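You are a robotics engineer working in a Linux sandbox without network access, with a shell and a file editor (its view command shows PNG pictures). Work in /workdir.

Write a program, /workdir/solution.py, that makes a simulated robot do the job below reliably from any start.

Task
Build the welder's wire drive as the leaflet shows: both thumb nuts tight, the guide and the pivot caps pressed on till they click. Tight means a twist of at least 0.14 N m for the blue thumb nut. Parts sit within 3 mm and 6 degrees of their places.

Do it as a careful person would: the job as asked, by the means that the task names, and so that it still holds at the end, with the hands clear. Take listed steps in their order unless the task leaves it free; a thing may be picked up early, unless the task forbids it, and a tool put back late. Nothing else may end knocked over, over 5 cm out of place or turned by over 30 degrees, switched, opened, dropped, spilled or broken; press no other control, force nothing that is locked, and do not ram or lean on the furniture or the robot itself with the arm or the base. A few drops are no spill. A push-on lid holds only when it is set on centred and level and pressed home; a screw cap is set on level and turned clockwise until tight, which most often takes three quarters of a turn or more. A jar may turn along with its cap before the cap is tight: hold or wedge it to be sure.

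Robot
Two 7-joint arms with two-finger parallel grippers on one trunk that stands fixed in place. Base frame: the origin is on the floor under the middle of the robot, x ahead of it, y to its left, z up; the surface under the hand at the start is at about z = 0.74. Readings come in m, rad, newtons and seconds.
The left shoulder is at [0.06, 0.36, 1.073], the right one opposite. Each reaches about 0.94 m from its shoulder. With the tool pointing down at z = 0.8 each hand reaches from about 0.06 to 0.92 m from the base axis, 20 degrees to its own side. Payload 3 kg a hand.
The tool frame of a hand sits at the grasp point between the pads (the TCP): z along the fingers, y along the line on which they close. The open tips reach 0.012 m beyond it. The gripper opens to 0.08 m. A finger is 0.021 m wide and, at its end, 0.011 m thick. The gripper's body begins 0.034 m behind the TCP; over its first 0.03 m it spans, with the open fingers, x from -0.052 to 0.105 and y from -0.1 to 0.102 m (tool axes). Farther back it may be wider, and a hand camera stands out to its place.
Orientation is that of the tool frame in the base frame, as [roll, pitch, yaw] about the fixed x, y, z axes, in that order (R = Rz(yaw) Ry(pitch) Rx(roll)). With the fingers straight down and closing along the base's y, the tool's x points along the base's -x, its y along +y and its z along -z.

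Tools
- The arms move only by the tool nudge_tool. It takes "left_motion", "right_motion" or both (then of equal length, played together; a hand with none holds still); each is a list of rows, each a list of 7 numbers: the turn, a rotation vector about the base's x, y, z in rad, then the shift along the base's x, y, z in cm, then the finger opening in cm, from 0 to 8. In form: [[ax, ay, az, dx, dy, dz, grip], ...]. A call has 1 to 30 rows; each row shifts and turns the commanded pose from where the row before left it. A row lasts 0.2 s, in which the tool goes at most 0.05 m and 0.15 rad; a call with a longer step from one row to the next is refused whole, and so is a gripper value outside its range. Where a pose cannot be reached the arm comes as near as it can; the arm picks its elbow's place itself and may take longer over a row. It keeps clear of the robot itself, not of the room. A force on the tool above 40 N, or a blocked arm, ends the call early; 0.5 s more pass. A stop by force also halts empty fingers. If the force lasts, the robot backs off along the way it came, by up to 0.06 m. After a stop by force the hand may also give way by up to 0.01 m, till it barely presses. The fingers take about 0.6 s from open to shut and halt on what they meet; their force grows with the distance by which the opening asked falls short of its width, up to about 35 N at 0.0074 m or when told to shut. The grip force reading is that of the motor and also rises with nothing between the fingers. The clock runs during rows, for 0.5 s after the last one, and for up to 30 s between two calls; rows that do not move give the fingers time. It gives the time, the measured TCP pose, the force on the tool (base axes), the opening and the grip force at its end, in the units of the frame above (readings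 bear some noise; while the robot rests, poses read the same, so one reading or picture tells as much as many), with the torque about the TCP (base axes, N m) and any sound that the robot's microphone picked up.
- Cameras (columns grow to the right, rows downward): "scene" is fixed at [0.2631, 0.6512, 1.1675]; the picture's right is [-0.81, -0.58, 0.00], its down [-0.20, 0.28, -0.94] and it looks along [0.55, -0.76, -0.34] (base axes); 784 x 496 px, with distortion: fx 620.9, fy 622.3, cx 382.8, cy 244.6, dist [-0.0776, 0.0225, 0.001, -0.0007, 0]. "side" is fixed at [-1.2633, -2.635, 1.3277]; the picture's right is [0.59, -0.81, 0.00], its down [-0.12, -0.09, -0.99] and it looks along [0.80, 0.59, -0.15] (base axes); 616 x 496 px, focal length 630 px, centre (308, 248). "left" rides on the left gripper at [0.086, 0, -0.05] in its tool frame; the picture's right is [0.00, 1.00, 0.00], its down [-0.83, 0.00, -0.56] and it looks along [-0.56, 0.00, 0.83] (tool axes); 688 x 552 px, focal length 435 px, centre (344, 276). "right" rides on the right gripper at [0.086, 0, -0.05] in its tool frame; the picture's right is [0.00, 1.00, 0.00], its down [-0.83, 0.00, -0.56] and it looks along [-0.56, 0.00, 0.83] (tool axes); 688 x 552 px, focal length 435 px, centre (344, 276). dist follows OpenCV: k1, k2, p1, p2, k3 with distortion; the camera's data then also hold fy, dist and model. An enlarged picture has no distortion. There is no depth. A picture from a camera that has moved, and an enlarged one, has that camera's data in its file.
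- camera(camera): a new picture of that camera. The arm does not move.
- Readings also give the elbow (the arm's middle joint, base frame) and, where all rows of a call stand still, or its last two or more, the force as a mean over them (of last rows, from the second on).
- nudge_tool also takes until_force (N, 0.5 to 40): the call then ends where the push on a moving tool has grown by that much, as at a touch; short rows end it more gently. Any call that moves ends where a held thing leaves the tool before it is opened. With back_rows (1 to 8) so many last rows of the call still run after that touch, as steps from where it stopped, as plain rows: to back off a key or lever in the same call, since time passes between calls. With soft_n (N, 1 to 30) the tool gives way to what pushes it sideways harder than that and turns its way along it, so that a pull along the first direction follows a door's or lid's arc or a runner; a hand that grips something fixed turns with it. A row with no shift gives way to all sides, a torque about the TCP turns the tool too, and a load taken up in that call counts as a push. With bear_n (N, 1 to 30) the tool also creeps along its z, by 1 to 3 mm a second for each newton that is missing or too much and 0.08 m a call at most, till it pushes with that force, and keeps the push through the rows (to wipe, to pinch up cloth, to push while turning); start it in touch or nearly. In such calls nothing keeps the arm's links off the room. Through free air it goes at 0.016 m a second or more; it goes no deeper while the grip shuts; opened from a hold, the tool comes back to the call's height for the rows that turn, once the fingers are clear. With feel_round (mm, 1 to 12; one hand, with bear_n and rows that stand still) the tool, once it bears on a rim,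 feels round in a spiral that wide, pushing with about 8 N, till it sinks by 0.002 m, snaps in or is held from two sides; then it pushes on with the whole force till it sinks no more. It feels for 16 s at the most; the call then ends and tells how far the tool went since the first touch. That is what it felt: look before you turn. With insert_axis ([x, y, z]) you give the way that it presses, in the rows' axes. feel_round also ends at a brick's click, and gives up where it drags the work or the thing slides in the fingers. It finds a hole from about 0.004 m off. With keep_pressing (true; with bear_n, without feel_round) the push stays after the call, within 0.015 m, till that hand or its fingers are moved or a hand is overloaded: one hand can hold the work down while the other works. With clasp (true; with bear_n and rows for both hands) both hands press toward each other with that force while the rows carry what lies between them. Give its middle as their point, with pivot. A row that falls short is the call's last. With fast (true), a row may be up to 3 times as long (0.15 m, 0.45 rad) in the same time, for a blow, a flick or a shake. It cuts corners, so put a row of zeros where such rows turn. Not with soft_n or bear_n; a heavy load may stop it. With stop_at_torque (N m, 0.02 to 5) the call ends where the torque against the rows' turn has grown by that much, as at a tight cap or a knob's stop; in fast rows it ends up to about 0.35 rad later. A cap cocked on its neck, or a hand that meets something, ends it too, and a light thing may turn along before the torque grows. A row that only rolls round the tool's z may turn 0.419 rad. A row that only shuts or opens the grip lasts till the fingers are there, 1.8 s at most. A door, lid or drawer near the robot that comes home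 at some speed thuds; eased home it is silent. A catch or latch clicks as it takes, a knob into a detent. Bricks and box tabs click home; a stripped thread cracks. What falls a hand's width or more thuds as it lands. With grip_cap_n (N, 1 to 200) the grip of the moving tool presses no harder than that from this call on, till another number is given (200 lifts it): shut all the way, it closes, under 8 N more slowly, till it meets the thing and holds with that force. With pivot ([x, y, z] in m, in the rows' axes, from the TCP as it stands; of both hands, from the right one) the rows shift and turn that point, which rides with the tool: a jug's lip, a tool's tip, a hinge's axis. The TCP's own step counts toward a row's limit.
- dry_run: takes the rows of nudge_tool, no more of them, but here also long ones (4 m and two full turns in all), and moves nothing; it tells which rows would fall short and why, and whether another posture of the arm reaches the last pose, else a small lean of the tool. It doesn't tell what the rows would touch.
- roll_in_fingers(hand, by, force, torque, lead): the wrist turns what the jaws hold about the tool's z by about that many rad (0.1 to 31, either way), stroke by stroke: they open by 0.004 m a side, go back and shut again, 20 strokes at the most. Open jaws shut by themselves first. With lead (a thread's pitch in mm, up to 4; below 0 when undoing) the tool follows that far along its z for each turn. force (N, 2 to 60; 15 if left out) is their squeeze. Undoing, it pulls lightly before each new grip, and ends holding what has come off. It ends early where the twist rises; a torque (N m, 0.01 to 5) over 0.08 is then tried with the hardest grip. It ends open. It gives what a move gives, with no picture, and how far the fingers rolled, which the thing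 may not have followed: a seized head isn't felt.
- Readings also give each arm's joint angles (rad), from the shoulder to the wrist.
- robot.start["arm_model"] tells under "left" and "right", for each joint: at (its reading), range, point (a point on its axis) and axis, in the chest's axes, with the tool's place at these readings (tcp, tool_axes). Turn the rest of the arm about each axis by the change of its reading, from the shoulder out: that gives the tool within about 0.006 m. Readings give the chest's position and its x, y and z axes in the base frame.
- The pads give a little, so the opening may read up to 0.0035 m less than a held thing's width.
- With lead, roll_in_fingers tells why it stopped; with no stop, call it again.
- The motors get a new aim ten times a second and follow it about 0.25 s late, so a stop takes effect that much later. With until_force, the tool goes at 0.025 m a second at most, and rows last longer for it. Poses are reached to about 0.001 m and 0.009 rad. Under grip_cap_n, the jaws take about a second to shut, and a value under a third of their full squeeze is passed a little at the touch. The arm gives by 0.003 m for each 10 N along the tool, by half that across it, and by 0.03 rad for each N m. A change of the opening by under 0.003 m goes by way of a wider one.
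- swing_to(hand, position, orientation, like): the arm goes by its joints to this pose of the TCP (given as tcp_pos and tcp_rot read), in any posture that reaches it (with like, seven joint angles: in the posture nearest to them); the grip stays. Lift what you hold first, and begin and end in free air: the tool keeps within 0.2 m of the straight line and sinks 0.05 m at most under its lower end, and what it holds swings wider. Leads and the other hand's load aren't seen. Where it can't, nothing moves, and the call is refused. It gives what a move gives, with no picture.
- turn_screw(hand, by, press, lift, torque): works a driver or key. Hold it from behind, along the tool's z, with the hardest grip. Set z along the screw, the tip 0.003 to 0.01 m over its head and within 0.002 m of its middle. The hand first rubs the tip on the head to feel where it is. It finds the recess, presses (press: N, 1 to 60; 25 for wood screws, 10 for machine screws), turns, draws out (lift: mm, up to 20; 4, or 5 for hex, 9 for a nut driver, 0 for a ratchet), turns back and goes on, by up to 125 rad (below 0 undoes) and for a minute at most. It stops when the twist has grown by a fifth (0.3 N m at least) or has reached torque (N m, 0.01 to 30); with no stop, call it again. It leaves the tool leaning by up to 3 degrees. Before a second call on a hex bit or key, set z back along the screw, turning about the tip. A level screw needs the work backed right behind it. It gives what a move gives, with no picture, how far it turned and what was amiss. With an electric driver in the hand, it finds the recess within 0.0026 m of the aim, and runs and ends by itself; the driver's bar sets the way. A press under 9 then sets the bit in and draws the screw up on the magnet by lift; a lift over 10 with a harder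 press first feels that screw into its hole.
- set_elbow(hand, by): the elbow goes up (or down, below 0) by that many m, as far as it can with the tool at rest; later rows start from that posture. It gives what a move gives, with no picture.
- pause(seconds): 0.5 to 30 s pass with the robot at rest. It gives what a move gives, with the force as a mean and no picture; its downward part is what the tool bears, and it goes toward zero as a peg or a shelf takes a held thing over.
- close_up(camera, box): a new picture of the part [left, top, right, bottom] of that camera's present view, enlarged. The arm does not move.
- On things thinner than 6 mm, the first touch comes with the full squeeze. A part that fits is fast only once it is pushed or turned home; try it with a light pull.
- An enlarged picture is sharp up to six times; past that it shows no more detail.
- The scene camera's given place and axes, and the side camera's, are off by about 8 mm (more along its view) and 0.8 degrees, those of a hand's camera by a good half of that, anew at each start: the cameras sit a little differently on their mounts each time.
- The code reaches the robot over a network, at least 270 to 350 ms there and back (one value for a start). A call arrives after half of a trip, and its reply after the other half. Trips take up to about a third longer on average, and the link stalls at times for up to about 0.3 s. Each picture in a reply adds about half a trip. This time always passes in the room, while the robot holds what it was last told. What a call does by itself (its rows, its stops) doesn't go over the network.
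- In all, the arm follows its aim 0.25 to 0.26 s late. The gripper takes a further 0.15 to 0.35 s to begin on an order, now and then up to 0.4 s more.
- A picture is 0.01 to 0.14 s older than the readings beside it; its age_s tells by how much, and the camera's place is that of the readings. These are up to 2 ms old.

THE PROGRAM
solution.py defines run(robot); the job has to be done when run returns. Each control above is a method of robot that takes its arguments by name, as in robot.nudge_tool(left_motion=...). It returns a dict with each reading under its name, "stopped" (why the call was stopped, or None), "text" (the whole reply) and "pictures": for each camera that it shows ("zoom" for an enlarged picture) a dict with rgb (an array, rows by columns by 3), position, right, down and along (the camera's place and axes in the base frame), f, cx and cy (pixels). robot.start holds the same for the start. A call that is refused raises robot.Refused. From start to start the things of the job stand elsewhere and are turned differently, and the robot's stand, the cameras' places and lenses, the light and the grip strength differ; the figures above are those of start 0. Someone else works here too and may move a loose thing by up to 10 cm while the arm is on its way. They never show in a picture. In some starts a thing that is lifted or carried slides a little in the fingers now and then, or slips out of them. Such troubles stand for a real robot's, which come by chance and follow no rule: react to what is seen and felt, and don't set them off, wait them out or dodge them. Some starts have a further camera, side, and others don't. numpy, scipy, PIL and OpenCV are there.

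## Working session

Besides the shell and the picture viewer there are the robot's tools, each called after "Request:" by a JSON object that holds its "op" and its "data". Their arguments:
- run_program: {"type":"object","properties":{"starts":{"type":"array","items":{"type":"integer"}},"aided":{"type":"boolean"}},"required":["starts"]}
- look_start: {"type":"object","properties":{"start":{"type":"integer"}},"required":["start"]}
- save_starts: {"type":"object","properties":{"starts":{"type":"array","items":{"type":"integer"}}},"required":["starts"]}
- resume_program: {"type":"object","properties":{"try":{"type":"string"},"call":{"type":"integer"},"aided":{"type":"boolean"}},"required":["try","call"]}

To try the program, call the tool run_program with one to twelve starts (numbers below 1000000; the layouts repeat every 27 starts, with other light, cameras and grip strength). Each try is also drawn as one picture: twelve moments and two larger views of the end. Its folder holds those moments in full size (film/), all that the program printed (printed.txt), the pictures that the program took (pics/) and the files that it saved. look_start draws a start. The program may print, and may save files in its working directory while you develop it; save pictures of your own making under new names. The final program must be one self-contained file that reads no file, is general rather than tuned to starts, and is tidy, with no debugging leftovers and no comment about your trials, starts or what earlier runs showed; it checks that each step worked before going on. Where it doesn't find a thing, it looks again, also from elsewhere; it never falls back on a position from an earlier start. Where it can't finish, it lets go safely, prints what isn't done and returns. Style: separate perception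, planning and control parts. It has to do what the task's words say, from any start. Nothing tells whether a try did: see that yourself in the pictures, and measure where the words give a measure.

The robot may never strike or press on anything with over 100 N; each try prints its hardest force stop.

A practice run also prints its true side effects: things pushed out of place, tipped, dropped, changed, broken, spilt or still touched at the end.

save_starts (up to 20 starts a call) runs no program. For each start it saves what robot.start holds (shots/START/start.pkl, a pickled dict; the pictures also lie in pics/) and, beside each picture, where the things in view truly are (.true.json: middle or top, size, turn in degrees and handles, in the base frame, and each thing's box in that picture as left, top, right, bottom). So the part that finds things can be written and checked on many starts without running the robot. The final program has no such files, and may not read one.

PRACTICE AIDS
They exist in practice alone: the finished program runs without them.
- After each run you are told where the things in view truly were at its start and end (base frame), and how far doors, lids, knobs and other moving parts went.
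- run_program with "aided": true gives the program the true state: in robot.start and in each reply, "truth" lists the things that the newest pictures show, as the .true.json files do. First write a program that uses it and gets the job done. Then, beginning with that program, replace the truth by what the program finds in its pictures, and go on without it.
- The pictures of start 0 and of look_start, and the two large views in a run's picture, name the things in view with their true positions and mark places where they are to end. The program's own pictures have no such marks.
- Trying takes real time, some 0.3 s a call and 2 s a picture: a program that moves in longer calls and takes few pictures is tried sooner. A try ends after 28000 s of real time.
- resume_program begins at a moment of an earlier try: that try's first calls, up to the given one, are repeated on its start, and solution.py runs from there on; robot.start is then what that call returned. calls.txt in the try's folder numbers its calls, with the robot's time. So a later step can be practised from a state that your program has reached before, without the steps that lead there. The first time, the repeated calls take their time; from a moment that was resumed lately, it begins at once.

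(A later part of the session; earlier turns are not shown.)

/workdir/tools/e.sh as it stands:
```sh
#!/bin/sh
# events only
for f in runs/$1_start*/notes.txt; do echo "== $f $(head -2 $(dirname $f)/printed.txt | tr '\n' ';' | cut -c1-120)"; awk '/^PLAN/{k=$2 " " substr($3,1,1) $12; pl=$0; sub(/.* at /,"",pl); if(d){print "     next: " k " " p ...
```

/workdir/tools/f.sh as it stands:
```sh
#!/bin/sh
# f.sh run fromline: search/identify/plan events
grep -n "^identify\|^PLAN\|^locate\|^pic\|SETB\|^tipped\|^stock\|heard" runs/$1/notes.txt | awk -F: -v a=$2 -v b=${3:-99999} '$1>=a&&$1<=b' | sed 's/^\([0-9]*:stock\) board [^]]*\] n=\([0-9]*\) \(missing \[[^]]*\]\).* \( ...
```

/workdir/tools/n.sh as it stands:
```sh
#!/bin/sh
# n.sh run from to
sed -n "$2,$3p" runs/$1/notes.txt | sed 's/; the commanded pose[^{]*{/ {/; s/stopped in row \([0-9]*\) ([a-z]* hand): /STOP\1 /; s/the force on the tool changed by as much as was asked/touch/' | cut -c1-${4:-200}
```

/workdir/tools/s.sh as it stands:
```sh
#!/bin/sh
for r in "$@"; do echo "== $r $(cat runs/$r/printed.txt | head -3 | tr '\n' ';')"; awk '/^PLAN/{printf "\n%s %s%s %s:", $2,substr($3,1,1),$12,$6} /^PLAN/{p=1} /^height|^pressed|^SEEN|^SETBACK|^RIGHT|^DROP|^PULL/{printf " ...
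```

Request:
{"op": "run_program", "data": {"starts": [139,208,209,210,212,214,216,218,219,220]}}

```text
start 139: the program ran to its end; ended at 942 s after 437 calls; force stops 0; side effects: none; picture: runs/020_start139/film.png
truly, at the start (base frame, m): drive plate middle [0.688, 0.294, 0.787], turned -170.0 degrees; brass pinion middle [0.673, -0.015, 0.77], turned 150.0 degrees; black roll gear middle [0.686, 0.042, 0.768], turned -104.0 degrees; silver feed roll middle [0.639, -0.127, 0.766], turned -104.0 degrees; red pressure arm middle [0.855, -0.01, 0.773], turned -104.0 degrees; black roll gear middle [0.764, 0.022, 0.768], turned -104.0 degrees; silver feed roll middle [0.759, -0.146, 0.766], turned -8.0 degrees; red pressure arm middle [0.829, -0.116, 0.773], turned -104.0 degrees; blue thumb nut middle [0.718, -0.059, 0.77], turned -104.0 degrees; yellow pivot cap middle [0.823, -0.198, 0.767], turned 172.0 degrees; blue thumb nut middle [0.696, -0.095, 0.77], turned -15.0 degrees; yellow pivot cap middle [0.756, -0.031, 0.767], turned 159.0 degrees; white wire guide middle [0.804, -0.029, 0.774], turned -104.0 degrees; drive parts board middle [0.748, -0.061, 0.75], turned -104.0 degrees
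truly, at the end (base frame, m): drive plate middle [0.687, 0.294, 0.787], turned -170.0 degrees; brass pinion middle [0.677, 0.354, 0.796], turned 151.0 degrees; black roll gear middle [0.651, 0.325, 0.794], turned -115.0 degrees; silver feed roll middle [0.71, 0.335, 0.808], turned -104.0 degrees; red pressure arm middle [0.636, 0.283, 0.823], turned -7.0 degrees; black roll gear middle [0.71, 0.335, 0.794], turned -72.0 degrees; silver feed roll middle [0.651, 0.326, 0.808], turned -6.0 degrees; red pressure arm middle [0.737, 0.307, 0.815], turned -170.0 degrees; blue thumb nut middle [0.711, 0.336, 0.824], turned -179.0 degrees; yellow pivot cap middle [0.823, -0.198, 0.767], turned 172.0 degrees; blue thumb nut middle [0.651, 0.325, 0.824], turned -77.0 degrees; yellow pivot cap middle [0.756, -0.031, 0.767], turned 159.0 degrees; white wire guide middle [0.684, 0.312, 0.806], turned -170.0 degrees
Stopped: the red pressure arm isn't where it was
Not done: red pressure arm at (75, 24) mm on the plate
Not done: yellow pivot cap at (-75, 24) mm on the plate
Not done: yellow pivot cap at (75, 24) mm on the plate

start 208: the program ran to its end; ended at 761 s after 356 calls; force stops 0; side effects: none; picture: runs/020_start208/film.png
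truly, at the start (base frame, m): drive plate middle [0.671, 0.436, 0.787], turned 32.0 degrees; brass pinion middle [0.629, 0.004, 0.77], turned -7.0 degrees; black roll gear middle [0.666, 0.082, 0.768], turned -100.0 degrees; silver feed roll middle [0.637, -0.058, 0.766], turned -8.0 degrees; red pressure arm middle [0.838, 0.042, 0.773], turned -100.0 degrees; black roll gear middle [0.722, 0.042, 0.768], turned 170.0 degrees; silver feed roll middle [0.699, -0.102, 0.766], turned -100.0 degrees; red pressure arm middle [0.816, -0.072, 0.773], turned 63.0 degrees; blue thumb nut middle [0.704, -0.016, 0.77], turned -100.0 degrees; yellow pivot cap middle [0.789, 0.053, 0.767], turned -24.0 degrees; blue thumb nut middle [0.738, 0.095, 0.77], turned -152.0 degrees; yellow pivot cap middle [0.737, -0.135, 0.767], turned 27.0 degrees; white wire guide middle [0.731, -0.06, 0.774], turned 47.0 degrees; drive parts board middle [0.734, -0.017, 0.75], turned -100.0 degrees
truly, at the end (base frame, m): drive plate middle [0.669, 0.436, 0.787], turned 31.0 degrees; brass pinion middle [0.701, 0.384, 0.796], turned -7.0 degrees; black roll gear middle [0.663, 0.389, 0.794], turned -100.0 degrees; silver feed roll middle [0.663, 0.389, 0.808], turned -15.0 degrees; red pressure arm middle [0.715, 0.459, 0.815], turned -149.0 degrees; black roll gear middle [0.714, 0.42, 0.794], turned 170.0 degrees; silver feed roll middle [0.714, 0.42, 0.808], turned -108.0 degrees; red pressure arm middle [0.628, 0.406, 0.815], turned 33.0 degrees; blue thumb nut middle [0.714, 0.42, 0.824], turned -176.0 degrees; yellow pivot cap middle [0.608, 0.393, 0.833], turned -26.0 degrees; blue thumb nut middle [0.663, 0.389, 0.824], turned 124.0 degrees; yellow pivot cap middle [0.736, 0.471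, 0.833], turned 28.0 degrees; white wire guide middle [0.679, 0.421, 0.806], turned 32.0 degrees

start 209: the program ran to its end; ended at 866 s after 419 calls; force stops 0; side effects: none; picture: runs/020_start209/film.png
truly, at the start (base frame, m): drive plate middle [0.786, 0.226, 0.787], turned -26.0 degrees; brass pinion middle [0.662, -0.142, 0.77], turned -111.0 degrees; black roll gear middle [0.679, -0.059, 0.768], turned -89.0 degrees; silver feed roll middle [0.666, -0.233, 0.766], turned 157.0 degrees; red pressure arm middle [0.856, -0.066, 0.773], turned -89.0 degrees; black roll gear middle [0.756, -0.087, 0.768], turned 81.0 degrees; silver feed roll middle [0.772, -0.253, 0.766], turned 6.0 degrees; red pressure arm middle [0.85, -0.206, 0.773], turned 180.0 degrees; blue thumb nut middle [0.727, -0.236, 0.77], turned -87.0 degrees; yellow pivot cap middle [0.719, -0.189, 0.767], turned -91.0 degrees; blue thumb nut middle [0.793, -0.148, 0.77], turned -89.0 degrees; yellow pivot cap middle [0.835, -0.258, 0.767], turned 108.0 degrees; white wire guide middle [0.817, -0.086, 0.774], turned 71.0 degrees
truly, at the end (base frame, m): drive plate middle [0.785, 0.226, 0.787], turned -27.0 degrees; brass pinion middle [0.758, 0.171, 0.796], turned -111.0 degrees; black roll gear middle [0.742, 0.206, 0.794], turned -90.0 degrees; silver feed roll middle [0.742, 0.206, 0.808], turned 157.0 degrees; red pressure arm middle [0.828, 0.198, 0.815], turned 153.0 degrees; black roll gear middle [0.795, 0.179, 0.794], turned 79.0 degrees; silver feed roll middle [0.795, 0.179, 0.808], turned 6.0 degrees; red pressure arm middle [0.737, 0.245, 0.815], turned -26.0 degrees; blue thumb nut middle [0.741, 0.206, 0.824], turned -150.0 degrees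; yellow pivot cap middle [0.716, 0.255, 0.833], turned -89.0 degrees; blue thumb nut middle [0.795, 0.179, 0.824], turned -163.0 degrees; yellow pivot cap middle [0.85, 0.188, 0.833], turned 107.0 degrees; white wire guide middle [0.777, 0.209, 0.806], turned 153.0 degrees

start 210: the program ran to its end; ended at 803 s after 370 calls; force stops 0; side effects: none; picture: runs/020_start210/film.png
truly, at the start (base frame, m): drive plate middle [0.719, 0.283, 0.787], turned 1.0 degrees; brass pinion middle [0.657, -0.131, 0.77], turned 4.0 degrees; black roll gear middle [0.623, -0.022, 0.768], turned -66.0 degrees; silver feed roll middle [0.689, -0.184, 0.766], turned -66.0 degrees; red pressure arm middle [0.789, 0.041, 0.773], turned -66.0 degrees; black roll gear middle [0.7, -0.029, 0.768], turned 30.0 degrees; silver feed roll middle [0.732, -0.137, 0.766], turned 152.0 degrees; red pressure arm middle [0.837, -0.043, 0.773], turned -83.0 degrees; blue thumb nut middle [0.71, -0.082, 0.77], turned -66.0 degrees; yellow pivot cap middle [0.688, 0.026, 0.767], turned 31.0 degrees; blue thumb nut middle [0.763, -0.059, 0.77], turned -66.0 degrees; yellow pivot cap middle [0.83, -0.113, 0.767], turned 175.0 degrees; white wire guide middle [0.773, -0.109, 0.774], turned 116.0 degrees; drive parts board middle [0.735, -0.066, 0.75], turned -66.0 degrees
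truly, at the end (base frame, m): drive plate middle [0.717, 0.283, 0.787], turned 0.0 degrees; brass pinion middle [0.718, 0.222, 0.796], turned 12.0 degrees; black roll gear middle [0.688, 0.246, 0.794], turned -68.0 degrees; silver feed roll middle [0.688, 0.246, 0.808], turned -68.0 degrees; red pressure arm middle [0.666, 0.278, 0.815], turned 2.0 degrees; black roll gear middle [0.748, 0.246, 0.794], turned 0.0 degrees; silver feed roll middle [0.747, 0.246, 0.808], turned 152.0 degrees; red pressure arm middle [0.768, 0.279, 0.815], turned 179.0 degrees; blue thumb nut middle [0.687, 0.246, 0.824], turned -147.0 degrees; yellow pivot cap middle [0.642, 0.278, 0.833], turned 31.0 degrees; blue thumb nut middle [0.747, 0.246, 0.824], turned -157.0 degrees; yellow pivot cap middle [0.792, 0.278, 0.833], turned 175.0 degrees; white wire guide middle [0.717, 0.264, 0.806], turned -180.0 degrees

start 212: the program ran to its end; ended at 724 s after 354 calls; force stops 0; side effects: none; picture: runs/020_start212/film.png
truly, at the start (base frame, m): drive plate middle [0.664, 0.273, 0.787], turned -180.0 degrees; brass pinion middle [0.627, -0.028, 0.77], turned -97.0 degrees; black roll gear middle [0.692, -0.046, 0.768], turned -91.0 degrees; silver feed roll middle [0.644, 0.07, 0.766], turned -175.0 degrees; red pressure arm middle [0.837, 0.05, 0.773], turned -99.0 degrees; black roll gear middle [0.707, 0.018, 0.768], turned 85.0 degrees; silver feed roll middle [0.651, -0.122, 0.766], turned 23.0 degrees; red pressure arm middle [0.805, -0.078, 0.773], turned -97.0 degrees; blue thumb nut middle [0.792, 0.068, 0.77], turned 21.0 degrees; yellow pivot cap middle [0.753, -0.09, 0.767], turned -97.0 degrees; blue thumb nut middle [0.745, -0.042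, 0.77], turned -97.0 degrees; yellow pivot cap middle [0.756, 0.016, 0.767], turned 51.0 degrees; white wire guide middle [0.797, -0.154, 0.774], turned -172.0 degrees; drive parts board middle [0.717, -0.034, 0.75], turned -97.0 degrees
truly, at the end (base frame, m): drive plate middle [0.664, 0.274, 0.787], turned 180.0 degrees; brass pinion middle [0.664, 0.335, 0.796], turned -105.0 degrees; black roll gear middle [0.694, 0.31, 0.794], turned -51.0 degrees; silver feed roll middle [0.634, 0.31, 0.808], turned -175.0 degrees; red pressure arm middle [0.613, 0.277, 0.815], turned -2.0 degrees; black roll gear middle [0.634, 0.311, 0.794], turned 84.0 degrees; silver feed roll middle [0.694, 0.311, 0.808], turned 20.0 degrees; red pressure arm middle [0.715, 0.278, 0.815], turned -179.0 degrees; blue thumb nut middle [0.634, 0.311, 0.824], turned -3.0 degrees; yellow pivot cap middle [0.589, 0.278, 0.833], turned -96.0 degrees; blue thumb nut middle [0.694, 0.31, 0.824], turned -168.0 degrees; yellow pivot cap middle [0.739, 0.278, 0.833], turned 51.0 degrees; white wire guide middle [0.664, 0.292, 0.806], turned -180.0 degrees

start 214: the program ran to its end; ended at 863 s after 390 calls; force stops 0; side effects: none; picture: runs/020_start214/film.png
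truly, at the start (base frame, m): drive plate middle [0.76, 0.223, 0.787], turned 35.0 degrees; brass pinion middle [0.658, -0.059, 0.77], turned 6.0 degrees; black roll gear middle [0.68, 0.002, 0.768], turned -90.0 degrees; silver feed roll middle [0.674, -0.173, 0.766], turned -90.0 degrees; red pressure arm middle [0.857, -0.008, 0.773], turned -90.0 degrees; black roll gear middle [0.76, 0.002, 0.768], turned -90.0 degrees; silver feed roll middle [0.744, -0.173, 0.766], turned -90.0 degrees; red pressure arm middle [0.856, -0.118, 0.773], turned -90.0 degrees; blue thumb nut middle [0.735, -0.088, 0.77], turned -90.0 degrees; yellow pivot cap middle [0.811, -0.179, 0.767], turned 2.0 degrees; blue thumb nut middle [0.793, -0.088, 0.77], turned -90.0 degrees; yellow pivot cap middle [0.817, 0.029, 0.767], turned 116.0 degrees; white wire guide middle [0.77, -0.13, 0.774], turned -39.0 degrees; drive parts board middle [0.765, -0.083, 0.75], turned -90.0 degrees
truly, at the end (base frame, m): drive plate middle [0.757, 0.223, 0.787], turned 33.0 degrees; brass pinion middle [0.79, 0.172, 0.796], turned 20.0 degrees; black roll gear middle [0.802, 0.209, 0.794], turned -93.0 degrees; silver feed roll middle [0.752, 0.176, 0.808], turned -87.0 degrees; red pressure arm middle [0.802, 0.248, 0.815], turned -147.0 degrees; black roll gear middle [0.752, 0.176, 0.794], turned -96.0 degrees; silver feed roll middle [0.802, 0.209, 0.808], turned -92.0 degrees; red pressure arm middle [0.717, 0.192, 0.815], turned 34.0 degrees; blue thumb nut middle [0.752, 0.176, 0.824], turned -77.0 degrees; yellow pivot cap middle [0.822, 0.261, 0.833], turned 3.0 degrees; blue thumb nut middle [0.802, 0.209, 0.824], turned -164.0 degrees; yellow pivot cap middle [0.697, 0.178, 0.833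], turned 116.0 degrees; white wire guide middle [0.767, 0.208, 0.806], turned 33.0 degrees

start 216: the program ran to its end; ended at 1164 s after 538 calls; force stops 0; side effects: none; picture: runs/020_start216/film.png
truly, at the start (base frame, m): drive plate middle [0.759, 0.191, 0.787], turned 15.0 degrees; brass pinion middle [0.714, -0.11, 0.77], turned 173.0 degrees; black roll gear middle [0.768, -0.007, 0.768], turned 96.0 degrees; silver feed roll middle [0.69, -0.179, 0.766], turned -110.0 degrees; red pressure arm middle [0.906, -0.103, 0.773], turned 160.0 degrees; black roll gear middle [0.848, -0.035, 0.768], turned 145.0 degrees; silver feed roll middle [0.756, -0.202, 0.766], turned -110.0 degrees; red pressure arm middle [0.88, -0.187, 0.773], turned -110.0 degrees; blue thumb nut middle [0.753, -0.072, 0.77], turned -114.0 degrees; yellow pivot cap middle [0.791, -0.17, 0.767], turned 147.0 degrees; blue thumb nut middle [0.83, -0.138, 0.77], turned -110.0 degrees; yellow pivot cap middle [0.839, -0.235, 0.767], turned -74.0 degrees; white wire guide middle [0.803, -0.088, 0.774], turned 19.0 degrees
truly, at the end (base frame, m): drive plate middle [0.759, 0.191, 0.787], turned 15.0 degrees; brass pinion middle [0.774, 0.132, 0.796], turned -159.0 degrees; black roll gear middle [0.739, 0.148, 0.794], turned 16.0 degrees; silver feed roll middle [0.739, 0.147, 0.808], turned -109.0 degrees; red pressure arm middle [0.809, 0.199, 0.815], turned -164.0 degrees; black roll gear middle [0.797, 0.163, 0.794], turned 54.0 degrees; silver feed roll middle [0.797, 0.163, 0.808], turned -110.0 degrees; red pressure arm middle [0.711, 0.173, 0.815], turned 15.0 degrees; blue thumb nut middle [0.739, 0.148, 0.824], turned 163.0 degrees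; yellow pivot cap middle [0.832, 0.206, 0.833], turned 147.0 degrees; blue thumb nut middle [0.797, 0.163, 0.824], turned 165.0 degrees; white wire guide middle [0.763, 0.173, 0.806], turned 14.0 degrees

start 218: the program ran to its end; ended at 866 s after 411 calls; force stops 0; side effects: none; picture: runs/020_start218/film.png
truly, at the start (base frame, m): drive plate middle [0.749, 0.213, 0.787], turned -36.0 degrees; brass pinion middle [0.631, -0.141, 0.77], turned -110.0 degrees; black roll gear middle [0.667, -0.058, 0.768], turned -110.0 degrees; silver feed roll middle [0.603, -0.221, 0.766], turned -110.0 degrees; red pressure arm middle [0.83, -0.126, 0.773], turned -110.0 degrees; black roll gear middle [0.749, -0.116, 0.768], turned 107.0 degrees; silver feed roll middle [0.671, -0.254, 0.766], turned 138.0 degrees; red pressure arm middle [0.793, -0.23, 0.773], turned -110.0 degrees; blue thumb nut middle [0.688, -0.161, 0.77], turned -110.0 degrees; yellow pivot cap middle [0.74, -0.23, 0.767], turned -110.0 degrees; blue thumb nut middle [0.743, -0.181, 0.77], turned -110.0 degrees; yellow pivot cap middle [0.68, -0.112, 0.767], turned -2.0 degrees; white wire guide middle [0.786, -0.292, 0.774], turned 126.0 degrees; drive parts board middle [0.718, -0.166, 0.75], turned -110.0 degrees
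truly, at the end (base frame, m): drive plate middle [0.749, 0.213, 0.787], turned -36.0 degrees; brass pinion middle [0.713, 0.163, 0.796], turned -110.0 degrees; black roll gear middle [0.703, 0.2, 0.794], turned -108.0 degrees; silver feed roll middle [0.751, 0.165, 0.808], turned -107.0 degrees; red pressure arm middle [0.788, 0.18, 0.815], turned 142.0 degrees; black roll gear middle [0.752, 0.165, 0.794], turned 107.0 degrees; silver feed roll middle [0.703, 0.2, 0.808], turned 137.0 degrees; red pressure arm middle [0.705, 0.239, 0.815], turned -35.0 degrees; blue thumb nut middle [0.703, 0.2, 0.824], turned 168.0 degrees; yellow pivot cap middle [0.807, 0.165, 0.833], turned -110.0 degrees; blue thumb nut middle [0.751, 0.165, 0.824], turned -180.0 degrees; yellow pivot cap middle [0.685, 0.253, 0.833], turned -2.0 degrees; white wire guide middle [0.738, 0.198, 0.806], turned 144.0 degrees; drive parts board middle [0.718, -0.166, 0.75], turned -110.0 degrees

start 219: the program ran to its end; ended at 792 s after 378 calls; force stops 0; side effects: none; picture: runs/020_start219/film.png
truly, at the start (base frame, m): drive plate middle [0.68, 0.245, 0.787], turned -46.0 degrees; brass pinion middle [0.652, -0.091, 0.77], turned -85.0 degrees; black roll gear middle [0.639, -0.029, 0.768], turned -176.0 degrees; silver feed roll middle [0.659, -0.175, 0.766], turned -85.0 degrees; red pressure arm middle [0.842, 0.025, 0.773], turned 107.0 degrees; black roll gear middle [0.728, 0.007, 0.768], turned -85.0 degrees; silver feed roll middle [0.765, -0.183, 0.766], turned 24.0 degrees; red pressure arm middle [0.839, -0.099, 0.773], turned 108.0 degrees; blue thumb nut middle [0.711, -0.085, 0.77], turned -85.0 degrees; yellow pivot cap middle [0.787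, -0.125, 0.767], turned -85.0 degrees; blue thumb nut middle [0.769, -0.08, 0.77], turned -85.0 degrees; yellow pivot cap middle [0.833, -0.176, 0.767], turned 42.0 degrees; white wire guide middle [0.781, 0.04, 0.774], turned -47.0 degrees; drive parts board middle [0.741, -0.077, 0.75], turned -85.0 degrees
truly, at the end (base frame, m): drive plate middle [0.68, 0.245, 0.787], turned -46.0 degrees; brass pinion middle [0.636, 0.202, 0.796], turned -75.0 degrees; black roll gear middle [0.674, 0.198, 0.794], turned -176.0 degrees; silver feed roll middle [0.632, 0.241, 0.808], turned -85.0 degrees; red pressure arm middle [0.712, 0.205, 0.815], turned 134.0 degrees; black roll gear middle [0.632, 0.241, 0.794], turned -85.0 degrees; silver feed roll middle [0.674, 0.197, 0.808], turned 26.0 degrees; red pressure arm middle [0.641, 0.279, 0.815], turned -44.0 degrees; blue thumb nut middle [0.632, 0.241, 0.824], turned -169.0 degrees; yellow pivot cap middle [0.624, 0.295, 0.833], turned -86.0 degrees; blue thumb nut middle [0.674, 0.198, 0.824], turned -167.0 degrees; yellow pivot cap middle [0.728, 0.188, 0.833], turned 42.0 degrees; white wire guide middle [0.666, 0.232, 0.806], turned -45.0 degrees

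start 220: the program ran to its end; ended at 738 s after 358 calls; force stops 0; side effects: none; picture: runs/020_start220/film.png
truly, at the start (base frame, m): drive plate middle [0.688, 0.294, 0.787], turned -170.0 degrees; brass pinion middle [0.673, -0.015, 0.77], turned 150.0 degrees; black roll gear middle [0.686, 0.042, 0.768], turned -104.0 degrees; silver feed roll middle [0.639, -0.127, 0.766], turned -104.0 degrees; red pressure arm middle [0.855, -0.01, 0.773], turned -104.0 degrees; black roll gear middle [0.764, 0.022, 0.768], turned -104.0 degrees; silver feed roll middle [0.759, -0.146, 0.766], turned -8.0 degrees; red pressure arm middle [0.829, -0.116, 0.773], turned -104.0 degrees; blue thumb nut middle [0.718, -0.059, 0.77], turned -104.0 degrees; yellow pivot cap middle [0.823, -0.198, 0.767], turned 172.0 degrees; blue thumb nut middle [0.696, -0.095, 0.77], turned -15.0 degrees; yellow pivot cap middle [0.756, -0.031, 0.767], turned 159.0 degrees; white wire guide middle [0.804, -0.029, 0.774], turned -104.0 degrees; drive parts board middle [0.748, -0.061, 0.75], turned -104.0 degrees
truly, at the end (base frame, m): drive plate middle [0.687, 0.294, 0.787], turned -170.0 degrees; brass pinion middle [0.677, 0.354, 0.796], turned 151.0 degrees; black roll gear middle [0.651, 0.326, 0.794], turned -102.0 degrees; silver feed roll middle [0.71, 0.336, 0.808], turned -104.0 degrees; red pressure arm middle [0.636, 0.29, 0.815], turned 8.0 degrees; black roll gear middle [0.71, 0.336, 0.794], turned -72.0 degrees; silver feed roll middle [0.651, 0.326, 0.808], turned -6.0 degrees; red pressure arm middle [0.737, 0.308, 0.815], turned -171.0 degrees; blue thumb nut middle [0.71, 0.336, 0.824], turned -177.0 degrees; yellow pivot cap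 middle [0.613, 0.286, 0.833], turned 172.0 degrees; blue thumb nut middle [0.651, 0.326, 0.824], turned 70.0 degrees; yellow pivot cap middle [0.76, 0.312, 0.833], turned 161.0 degrees; white wire guide middle [0.684, 0.312, 0.806], turned -171.0 degrees
```

```bash
cd /workdir; sh tools/e.sh 020 | cut -c1-150; W=420 sh tools/s.sh 020_start139 | tr ';' '\n' | grep "^arm\|^guide" | head -12
```

```text
== runs/020_start139/notes.txt Stopped: the red pressure arm isn't where it was;Not done: red pressure arm at (75, 24) mm on the plate;
 arm l0: SETBACK the red pressure arm at (75, 24) mm on the plate isn't on its seat line 659
 next: arm l0 [613. 287. 834.] to [613. 287. 802.] 
 arm l0: SETBACK the red pressure arm isn't where it was line 664
 next: arm N PLAN arm None
== runs/020_start208/notes.txt 
 guide l0: SETBACK the white wire guide isn't where it was line 231
 next: guide r8 [796. -12. 795.] to [650. -8. 760.] 
== runs/020_start209/notes.txt 
== runs/020_start210/notes.txt 
== runs/020_start212/notes.txt 
 gear l0: SETBACK the drive plate has moved line 184
 next: gear l0 [707. 17. 775.] to [633. 311. 786.] 
 DROP pinion l0 [627. -29. 785.] to [663. 335. 786.] stop p[709.9 57.6 793.3] line 227
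 next: pinion l0 [653. -1. 785.] to [663. 335. 786.] 
== runs/020_start214/notes.txt 
== runs/020_start216/notes.txt 
 arm r-36: SETBACK the red pressure arm isn't where it was line 653
 next: arm r-32 [880. -95. 788.] to [630. 20. 740.] 
 arm r-32: SETBACK the red pressure arm isn't where it was line 688
 next: arm r-32 [881. -95. 788.] to [630. 20. 740.] 
 arm r-32: SETBACK the red pressure arm isn't where it was line 723
 next: arm r-20 [ 879. -184. 789.] to [632. 11. 740.] 
== runs/020_start218/notes.txt 
== runs/020_start219/notes.txt 
== runs/020_start220/notes.txt 
guide l0 w15: h 0.4 *snap pressed -0.9 seen -0.40
arm l0 w20: h 31.5 h -0.4 seen -0.80
arm l0 w20: h 9.3 h 12.8 h 16.1 h 14.1 S0.0 -2.0 0.8 h 16.9 h 12.6 h 12.1 h 7.7 seen 8.0 seen 7.6 seen 8.0 SETBACK the red pressure arm at (75, 24) mm on the plate isn't on its seat
arm l0 w20: SETBACK the red pressure arm isn't where it was
arm N :
```

```bash
cd /workdir && sh tools/n.sh 020_start139 604 668 175 | grep -v "^path\|^plate score\|^seat score" | sed 's/M\[[^]]*\]//' | tr -s ' ' | head -62
```

```text
pic 94 left
hold [ 0.14 0. -23.99] 539.94
play l t660.1 p[613.6 286.3 868. ] y-171 F[-0.4, 0.7, -1.4] o19.8 g19.8 {} [ 0.81 -0.74 -1. ]
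pic 95 left
platescore 0.48
plate [0.22 0.44 0. ] 0.02
pic 96 left
slide 0.00 0.00 0.75
play l t667.0 p[613.2 287.5 835.3] y-171 F[-0.5, -0.7, -1.5] o19.8 g20.5 STOP23 touch {'until_force': 4} [ 0.14 0.04 12.33]
height 9.33 off [0.14 0.04]
play l t668.2 p[612.9 287.3 839.1] y-171 F[-1.5, 2.6, -1.1] o19.8 g20.0 {'until_force': 15} [-0.3 -0.2 -1.2]
play l t669.6 p[612.9 287.2 838.5] y-168 F[0.0, 0.8, -1.8] o19.8 g19.9 STOP3 touch {'until_force': 4} [-0.15 -0.27 15.53]
pic 97 left
slide 0.00 0.00 0.77
height 12.89 off [-0.34 -0.34]
play l t671.6 p[612.8 287.3 843.1] y-168 F[-1.6, 2.1, -2.0] o19.8 g20.2 {'until_force': 15} [ 0.1 0.2 -0.8]
play l t673.0 p[612.8 287.1 842.2] y-170 F[0.4, 0.1, -0.4] o19.8 g20.5 STOP3 touch {'until_force': 4} [-0.24 -0.33 19.19]
height 16.19 off [-0.24 -0.33]
play l t674.3 p[612.9 287.2 845.8] y-171 F[-1.1, 2.0, -2.6] o19.8 g20.1 {'until_force': 15} [ 0.1 0.1 -1.4]
play l t676.3 p[612.8 287.2 840.2] y-174 F[-1.0, 0.7, -0.8] o19.8 g20.4 STOP6 touch {'until_force': 4} [-0.24 -0.22 17.19]
height 14.19 off [-0.24 -0.22]
play l t677.5 p[613.2 287.3 845.1] y-174 F[-2.3, -1.3, -1.0] o19.8 g19.8 {'until_force': 15} [ 0.4 0.1 -0.1]
play l t678.9 p[613.3 287.3 843. ] y-177 F[-1.0, -0.4, -1.3] o19.8 g20.1 STOP3 touch {'until_force': 4} [ 0.26 -0.12 19.99]
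pic 98 left
slide 0.00 -2.00 0.80
height 16.90 off [ 0.29 -0.05]
play l t680.9 p[613.2 287.1 847.8] y-177 F[-0.1, -0.4, 0.1] o19.8 g20.7 {'until_force': 15} [-0.1 -0.2 -0.1]
play l t683.4 p[613. 287.5 838.6] y-180 F[1.3, -0.5, -2.0] o19.8 g19.9 STOP8 touch {'until_force': 4} [-0.01 0.15 15.6 ]
height 12.60 off [-0.01 0.15]
play l t684.6 p[613.1 287.7 843.4] y-180 F[-2.1, -2.4, -1.2] o19.8 g19.5 {'until_force': 15} [ 0.1 0.2 -0.2]
play l t686.6 p[613. 287.5 838.1] y-183 F[0.0, -1.4, -1.7] o19.8 g19.9 STOP6 touch {'until_force': 4} [-0.01 0.16 15.1 ]
height 12.10 off [-0.01 0.16]
play l t687.8 p[613.4 287.3 843.4] y-183 F[-0.5, -0.7, -0.4] o19.8 g19.7 {'until_force': 15} [ 0.4 -0.2 0.3]
play l t690.5 p[612.8 287.8 833.7] y-186 F[-0.9, 0.6, 0.1] o19.8 g20.1 STOP9 touch {'until_force': 4} [-0.21 0.47 10.7 ]
height 7.70 off [-0.21 0.47]
play l t691.7 p[612.9 287.7 838.3] y-186 F[0.9, -0.5, -1.2] o19.8 g20.2 {'until_force': 15} [ 0.1 -0.1 -0.4]
play l t693.1 p[612.9 287.7 838.4] y-186 F[-0.5, -0.6, 0.2] o28.4 g0.0 {} [ 0.07 -0.07 -0.18]
play l t695.0 p[613. 288.9 881.9] y-186 F[-0.5, -0.2, 0.6] o28.4 g0.0 {} [ 0.1 1.2 -0.11]
pic 99 left
plate [-0.33 -0.09 0. ] -0.02
pic 100 left
SEEN arm 8.00
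play l t703.0 p[607.3 263.9 911.8] y42 F[-0.6, -0.2, 0.4] o28.4 g0.1 {} [ 1.74 -1.19 -1. ]
play l t705.1 p[606.5 260.1 915.6] y73 F[-0.4, 0.0, -0.2] o28.4 g0.0 {} [ 1.36 -1.6 -1.05]
pic 101 left
SEEN arm 7.60
play l t710.4 p[599.9 307.5 915.8] y-58 F[0.1, 0.8, 0.1] o28.4 g0.0 {} [ 1.59 -2.12 -1.22]
pic 102 left
SEEN arm 8.00
SETBACK the red pressure arm at (75, 24) mm on the plate isn't on its seat
PLAN arm left cost 0.7 w20 askew 0 seat True lean 0 yaw -171->-171 at [613. 287. 834.] to [613. 287. 802.] 
play l t715.3 p[612.5 287.1 881. ] y-171 F[0.2, -0.3, 0.0] o28.4 g0.0 {} [ 0.01 -0.2 -1.01]
pic 103 left
locate arm 0.56 [ 0. -0.8 0. ]
SETBACK the red pressure arm isn't where it was
play l t721.5 p[547.2 296. 959.1] y-7 F[0.0, 0.2, -0.4] o28.4 g0.2 {} [-0.33 -0.33 0.28]
pic 104 left
play l t725.1 p[803.9 288.5 881.7] y46 F[-0.3, -0.8, -0.2] o28.4 g0.1 {} [-0. 0.36 -0.28]
pic 105 left
```

```bash
cd /workdir && sh tools/f.sh 020_start216 640 860 | cut -c1-150 | head -30; sh tools/n.sh 020_start216 646 653 220;  W=200 sh tools/s.sh 020_start216 | tr ';' '\n' | grep "^cap"
```

```text
p100 p101 649:PLAN arm right cost 4.5 w20 askew 0 seat False lean -36 yaw 158->180 at [882. -94. 788.] to [630. 20. 740.] 
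p102 653:SETBACK the red pressure arm isn't where it was
p103 p104 p105 667:stock 3 missing ['arm'] last cap[ 791. -170. 760.]
p106 670:stock 3 missing ['arm'] last cap[ 791. -170. 760.]
p107 p108 p109 arm 0.40 0.43 [883.88 -96.31 760.3 ] 341.15
684:stock 4 missing [] last arm[883. -96. 760.]
685:PLAN arm right cost 4.0 w20 askew 0 seat False lean -32 yaw 160->180 at [880. -95. 788.] to [630. 20. 740.] 
p110 688:SETBACK the red pressure arm isn't where it was
p111 p112 p113 702:stock 3 missing ['arm'] last cap[ 791. -170. 760.]
p114 705:stock 3 missing ['arm'] last cap[ 791. -170. 760.]
p115 p116 p117 arm 0.42 0.41 [883.86 -96.29 760.3 ] 341.15
719:stock 4 missing [] last arm[883. -96. 760.]
720:PLAN arm right cost 4.0 w20 askew 0 seat False lean -32 yaw 161->180 at [881. -95. 788.] to [630. 20. 740.] 
p118 723:SETBACK the red pressure arm isn't where it was
p119 p120 p121 736:stock 3 missing ['arm'] last cap[ 791. -170. 760.]
p122 739:stock 3 missing ['arm'] last cap[ 791. -170. 760.]
p123 p124 p125 755:stock 3 missing ['arm'] last cap[ 791. -170. 760.]
p126 p127 p128 769:stock 3 missing ['arm'] last cap[ 791. -170. 760.]
p129 p130 p131 779:stock 3 missing ['arm'] last cap[ 791. -170. 760.]
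p132 783:stock 3 missing ['arm'] last cap[ 791. -170. 760.]
p133 p134 p135 p136 p137 arm 0.80 0.33 [ 927.55 -110.96 760.3 ] 159.64
arm 0.41 0.43 [884.35 -96.56 760.3 ] 341.15
804:stock 4 missing [] last arm[ 928. -111. 760.]
805:PLAN arm right cost 5.5 w63 askew 0 seat False lean -20 yaw 160->-60 at [ 879. -184. 789.] to [632. 11. 740.] 
p138 (arm 0.80) p139 (arm 0.76) p140 p141 825:PLAN arm left cost 0.8 w20 askew 0 seat True lean 0 yaw -150->-165 at [634. 10. 764.] to [689. 169. 802.
p142 (arm 0.80) p143 (arm 0.78) p144 p145 p146 p147 p148 856:PLAN arm right cost 8.1 w15 askew 15 seat False lean -32 yaw 175->180 at [ 894. -100. 790
p149 (arm 0.82) 
pic 101 left
seat score 0.68
SEEN nut 0.00
PLAN arm right cost 4.5 w20 askew 0 seat False lean -36 yaw 158->180 at [882. -94. 788.] to [630.  20. 740.]  
play l t717.3 p[477.4 414.3 982.1] y-0 F[0.3, 0.2, 0.2] M[0.01, -0.01, 0.01] o35.2 g0.1  {} [-2.64  4.34 -0.93]
play r t722.7 p[884.7 -94.6 880.9] y158 F[-0.2, -0.3, -0.4] M[0.01, -0.01, -0.03] o29.0 g0.1  {} [ 2.73 -0.69 -1.43]
pic 102 right
SETBACK the red pressure arm isn't where it was
cap l0 w18: h 1.8 *snap pressed 0.5 seen 0.40
cap l0 w18: h 0.6 *snap pressed -0.7 seen 0.40
```

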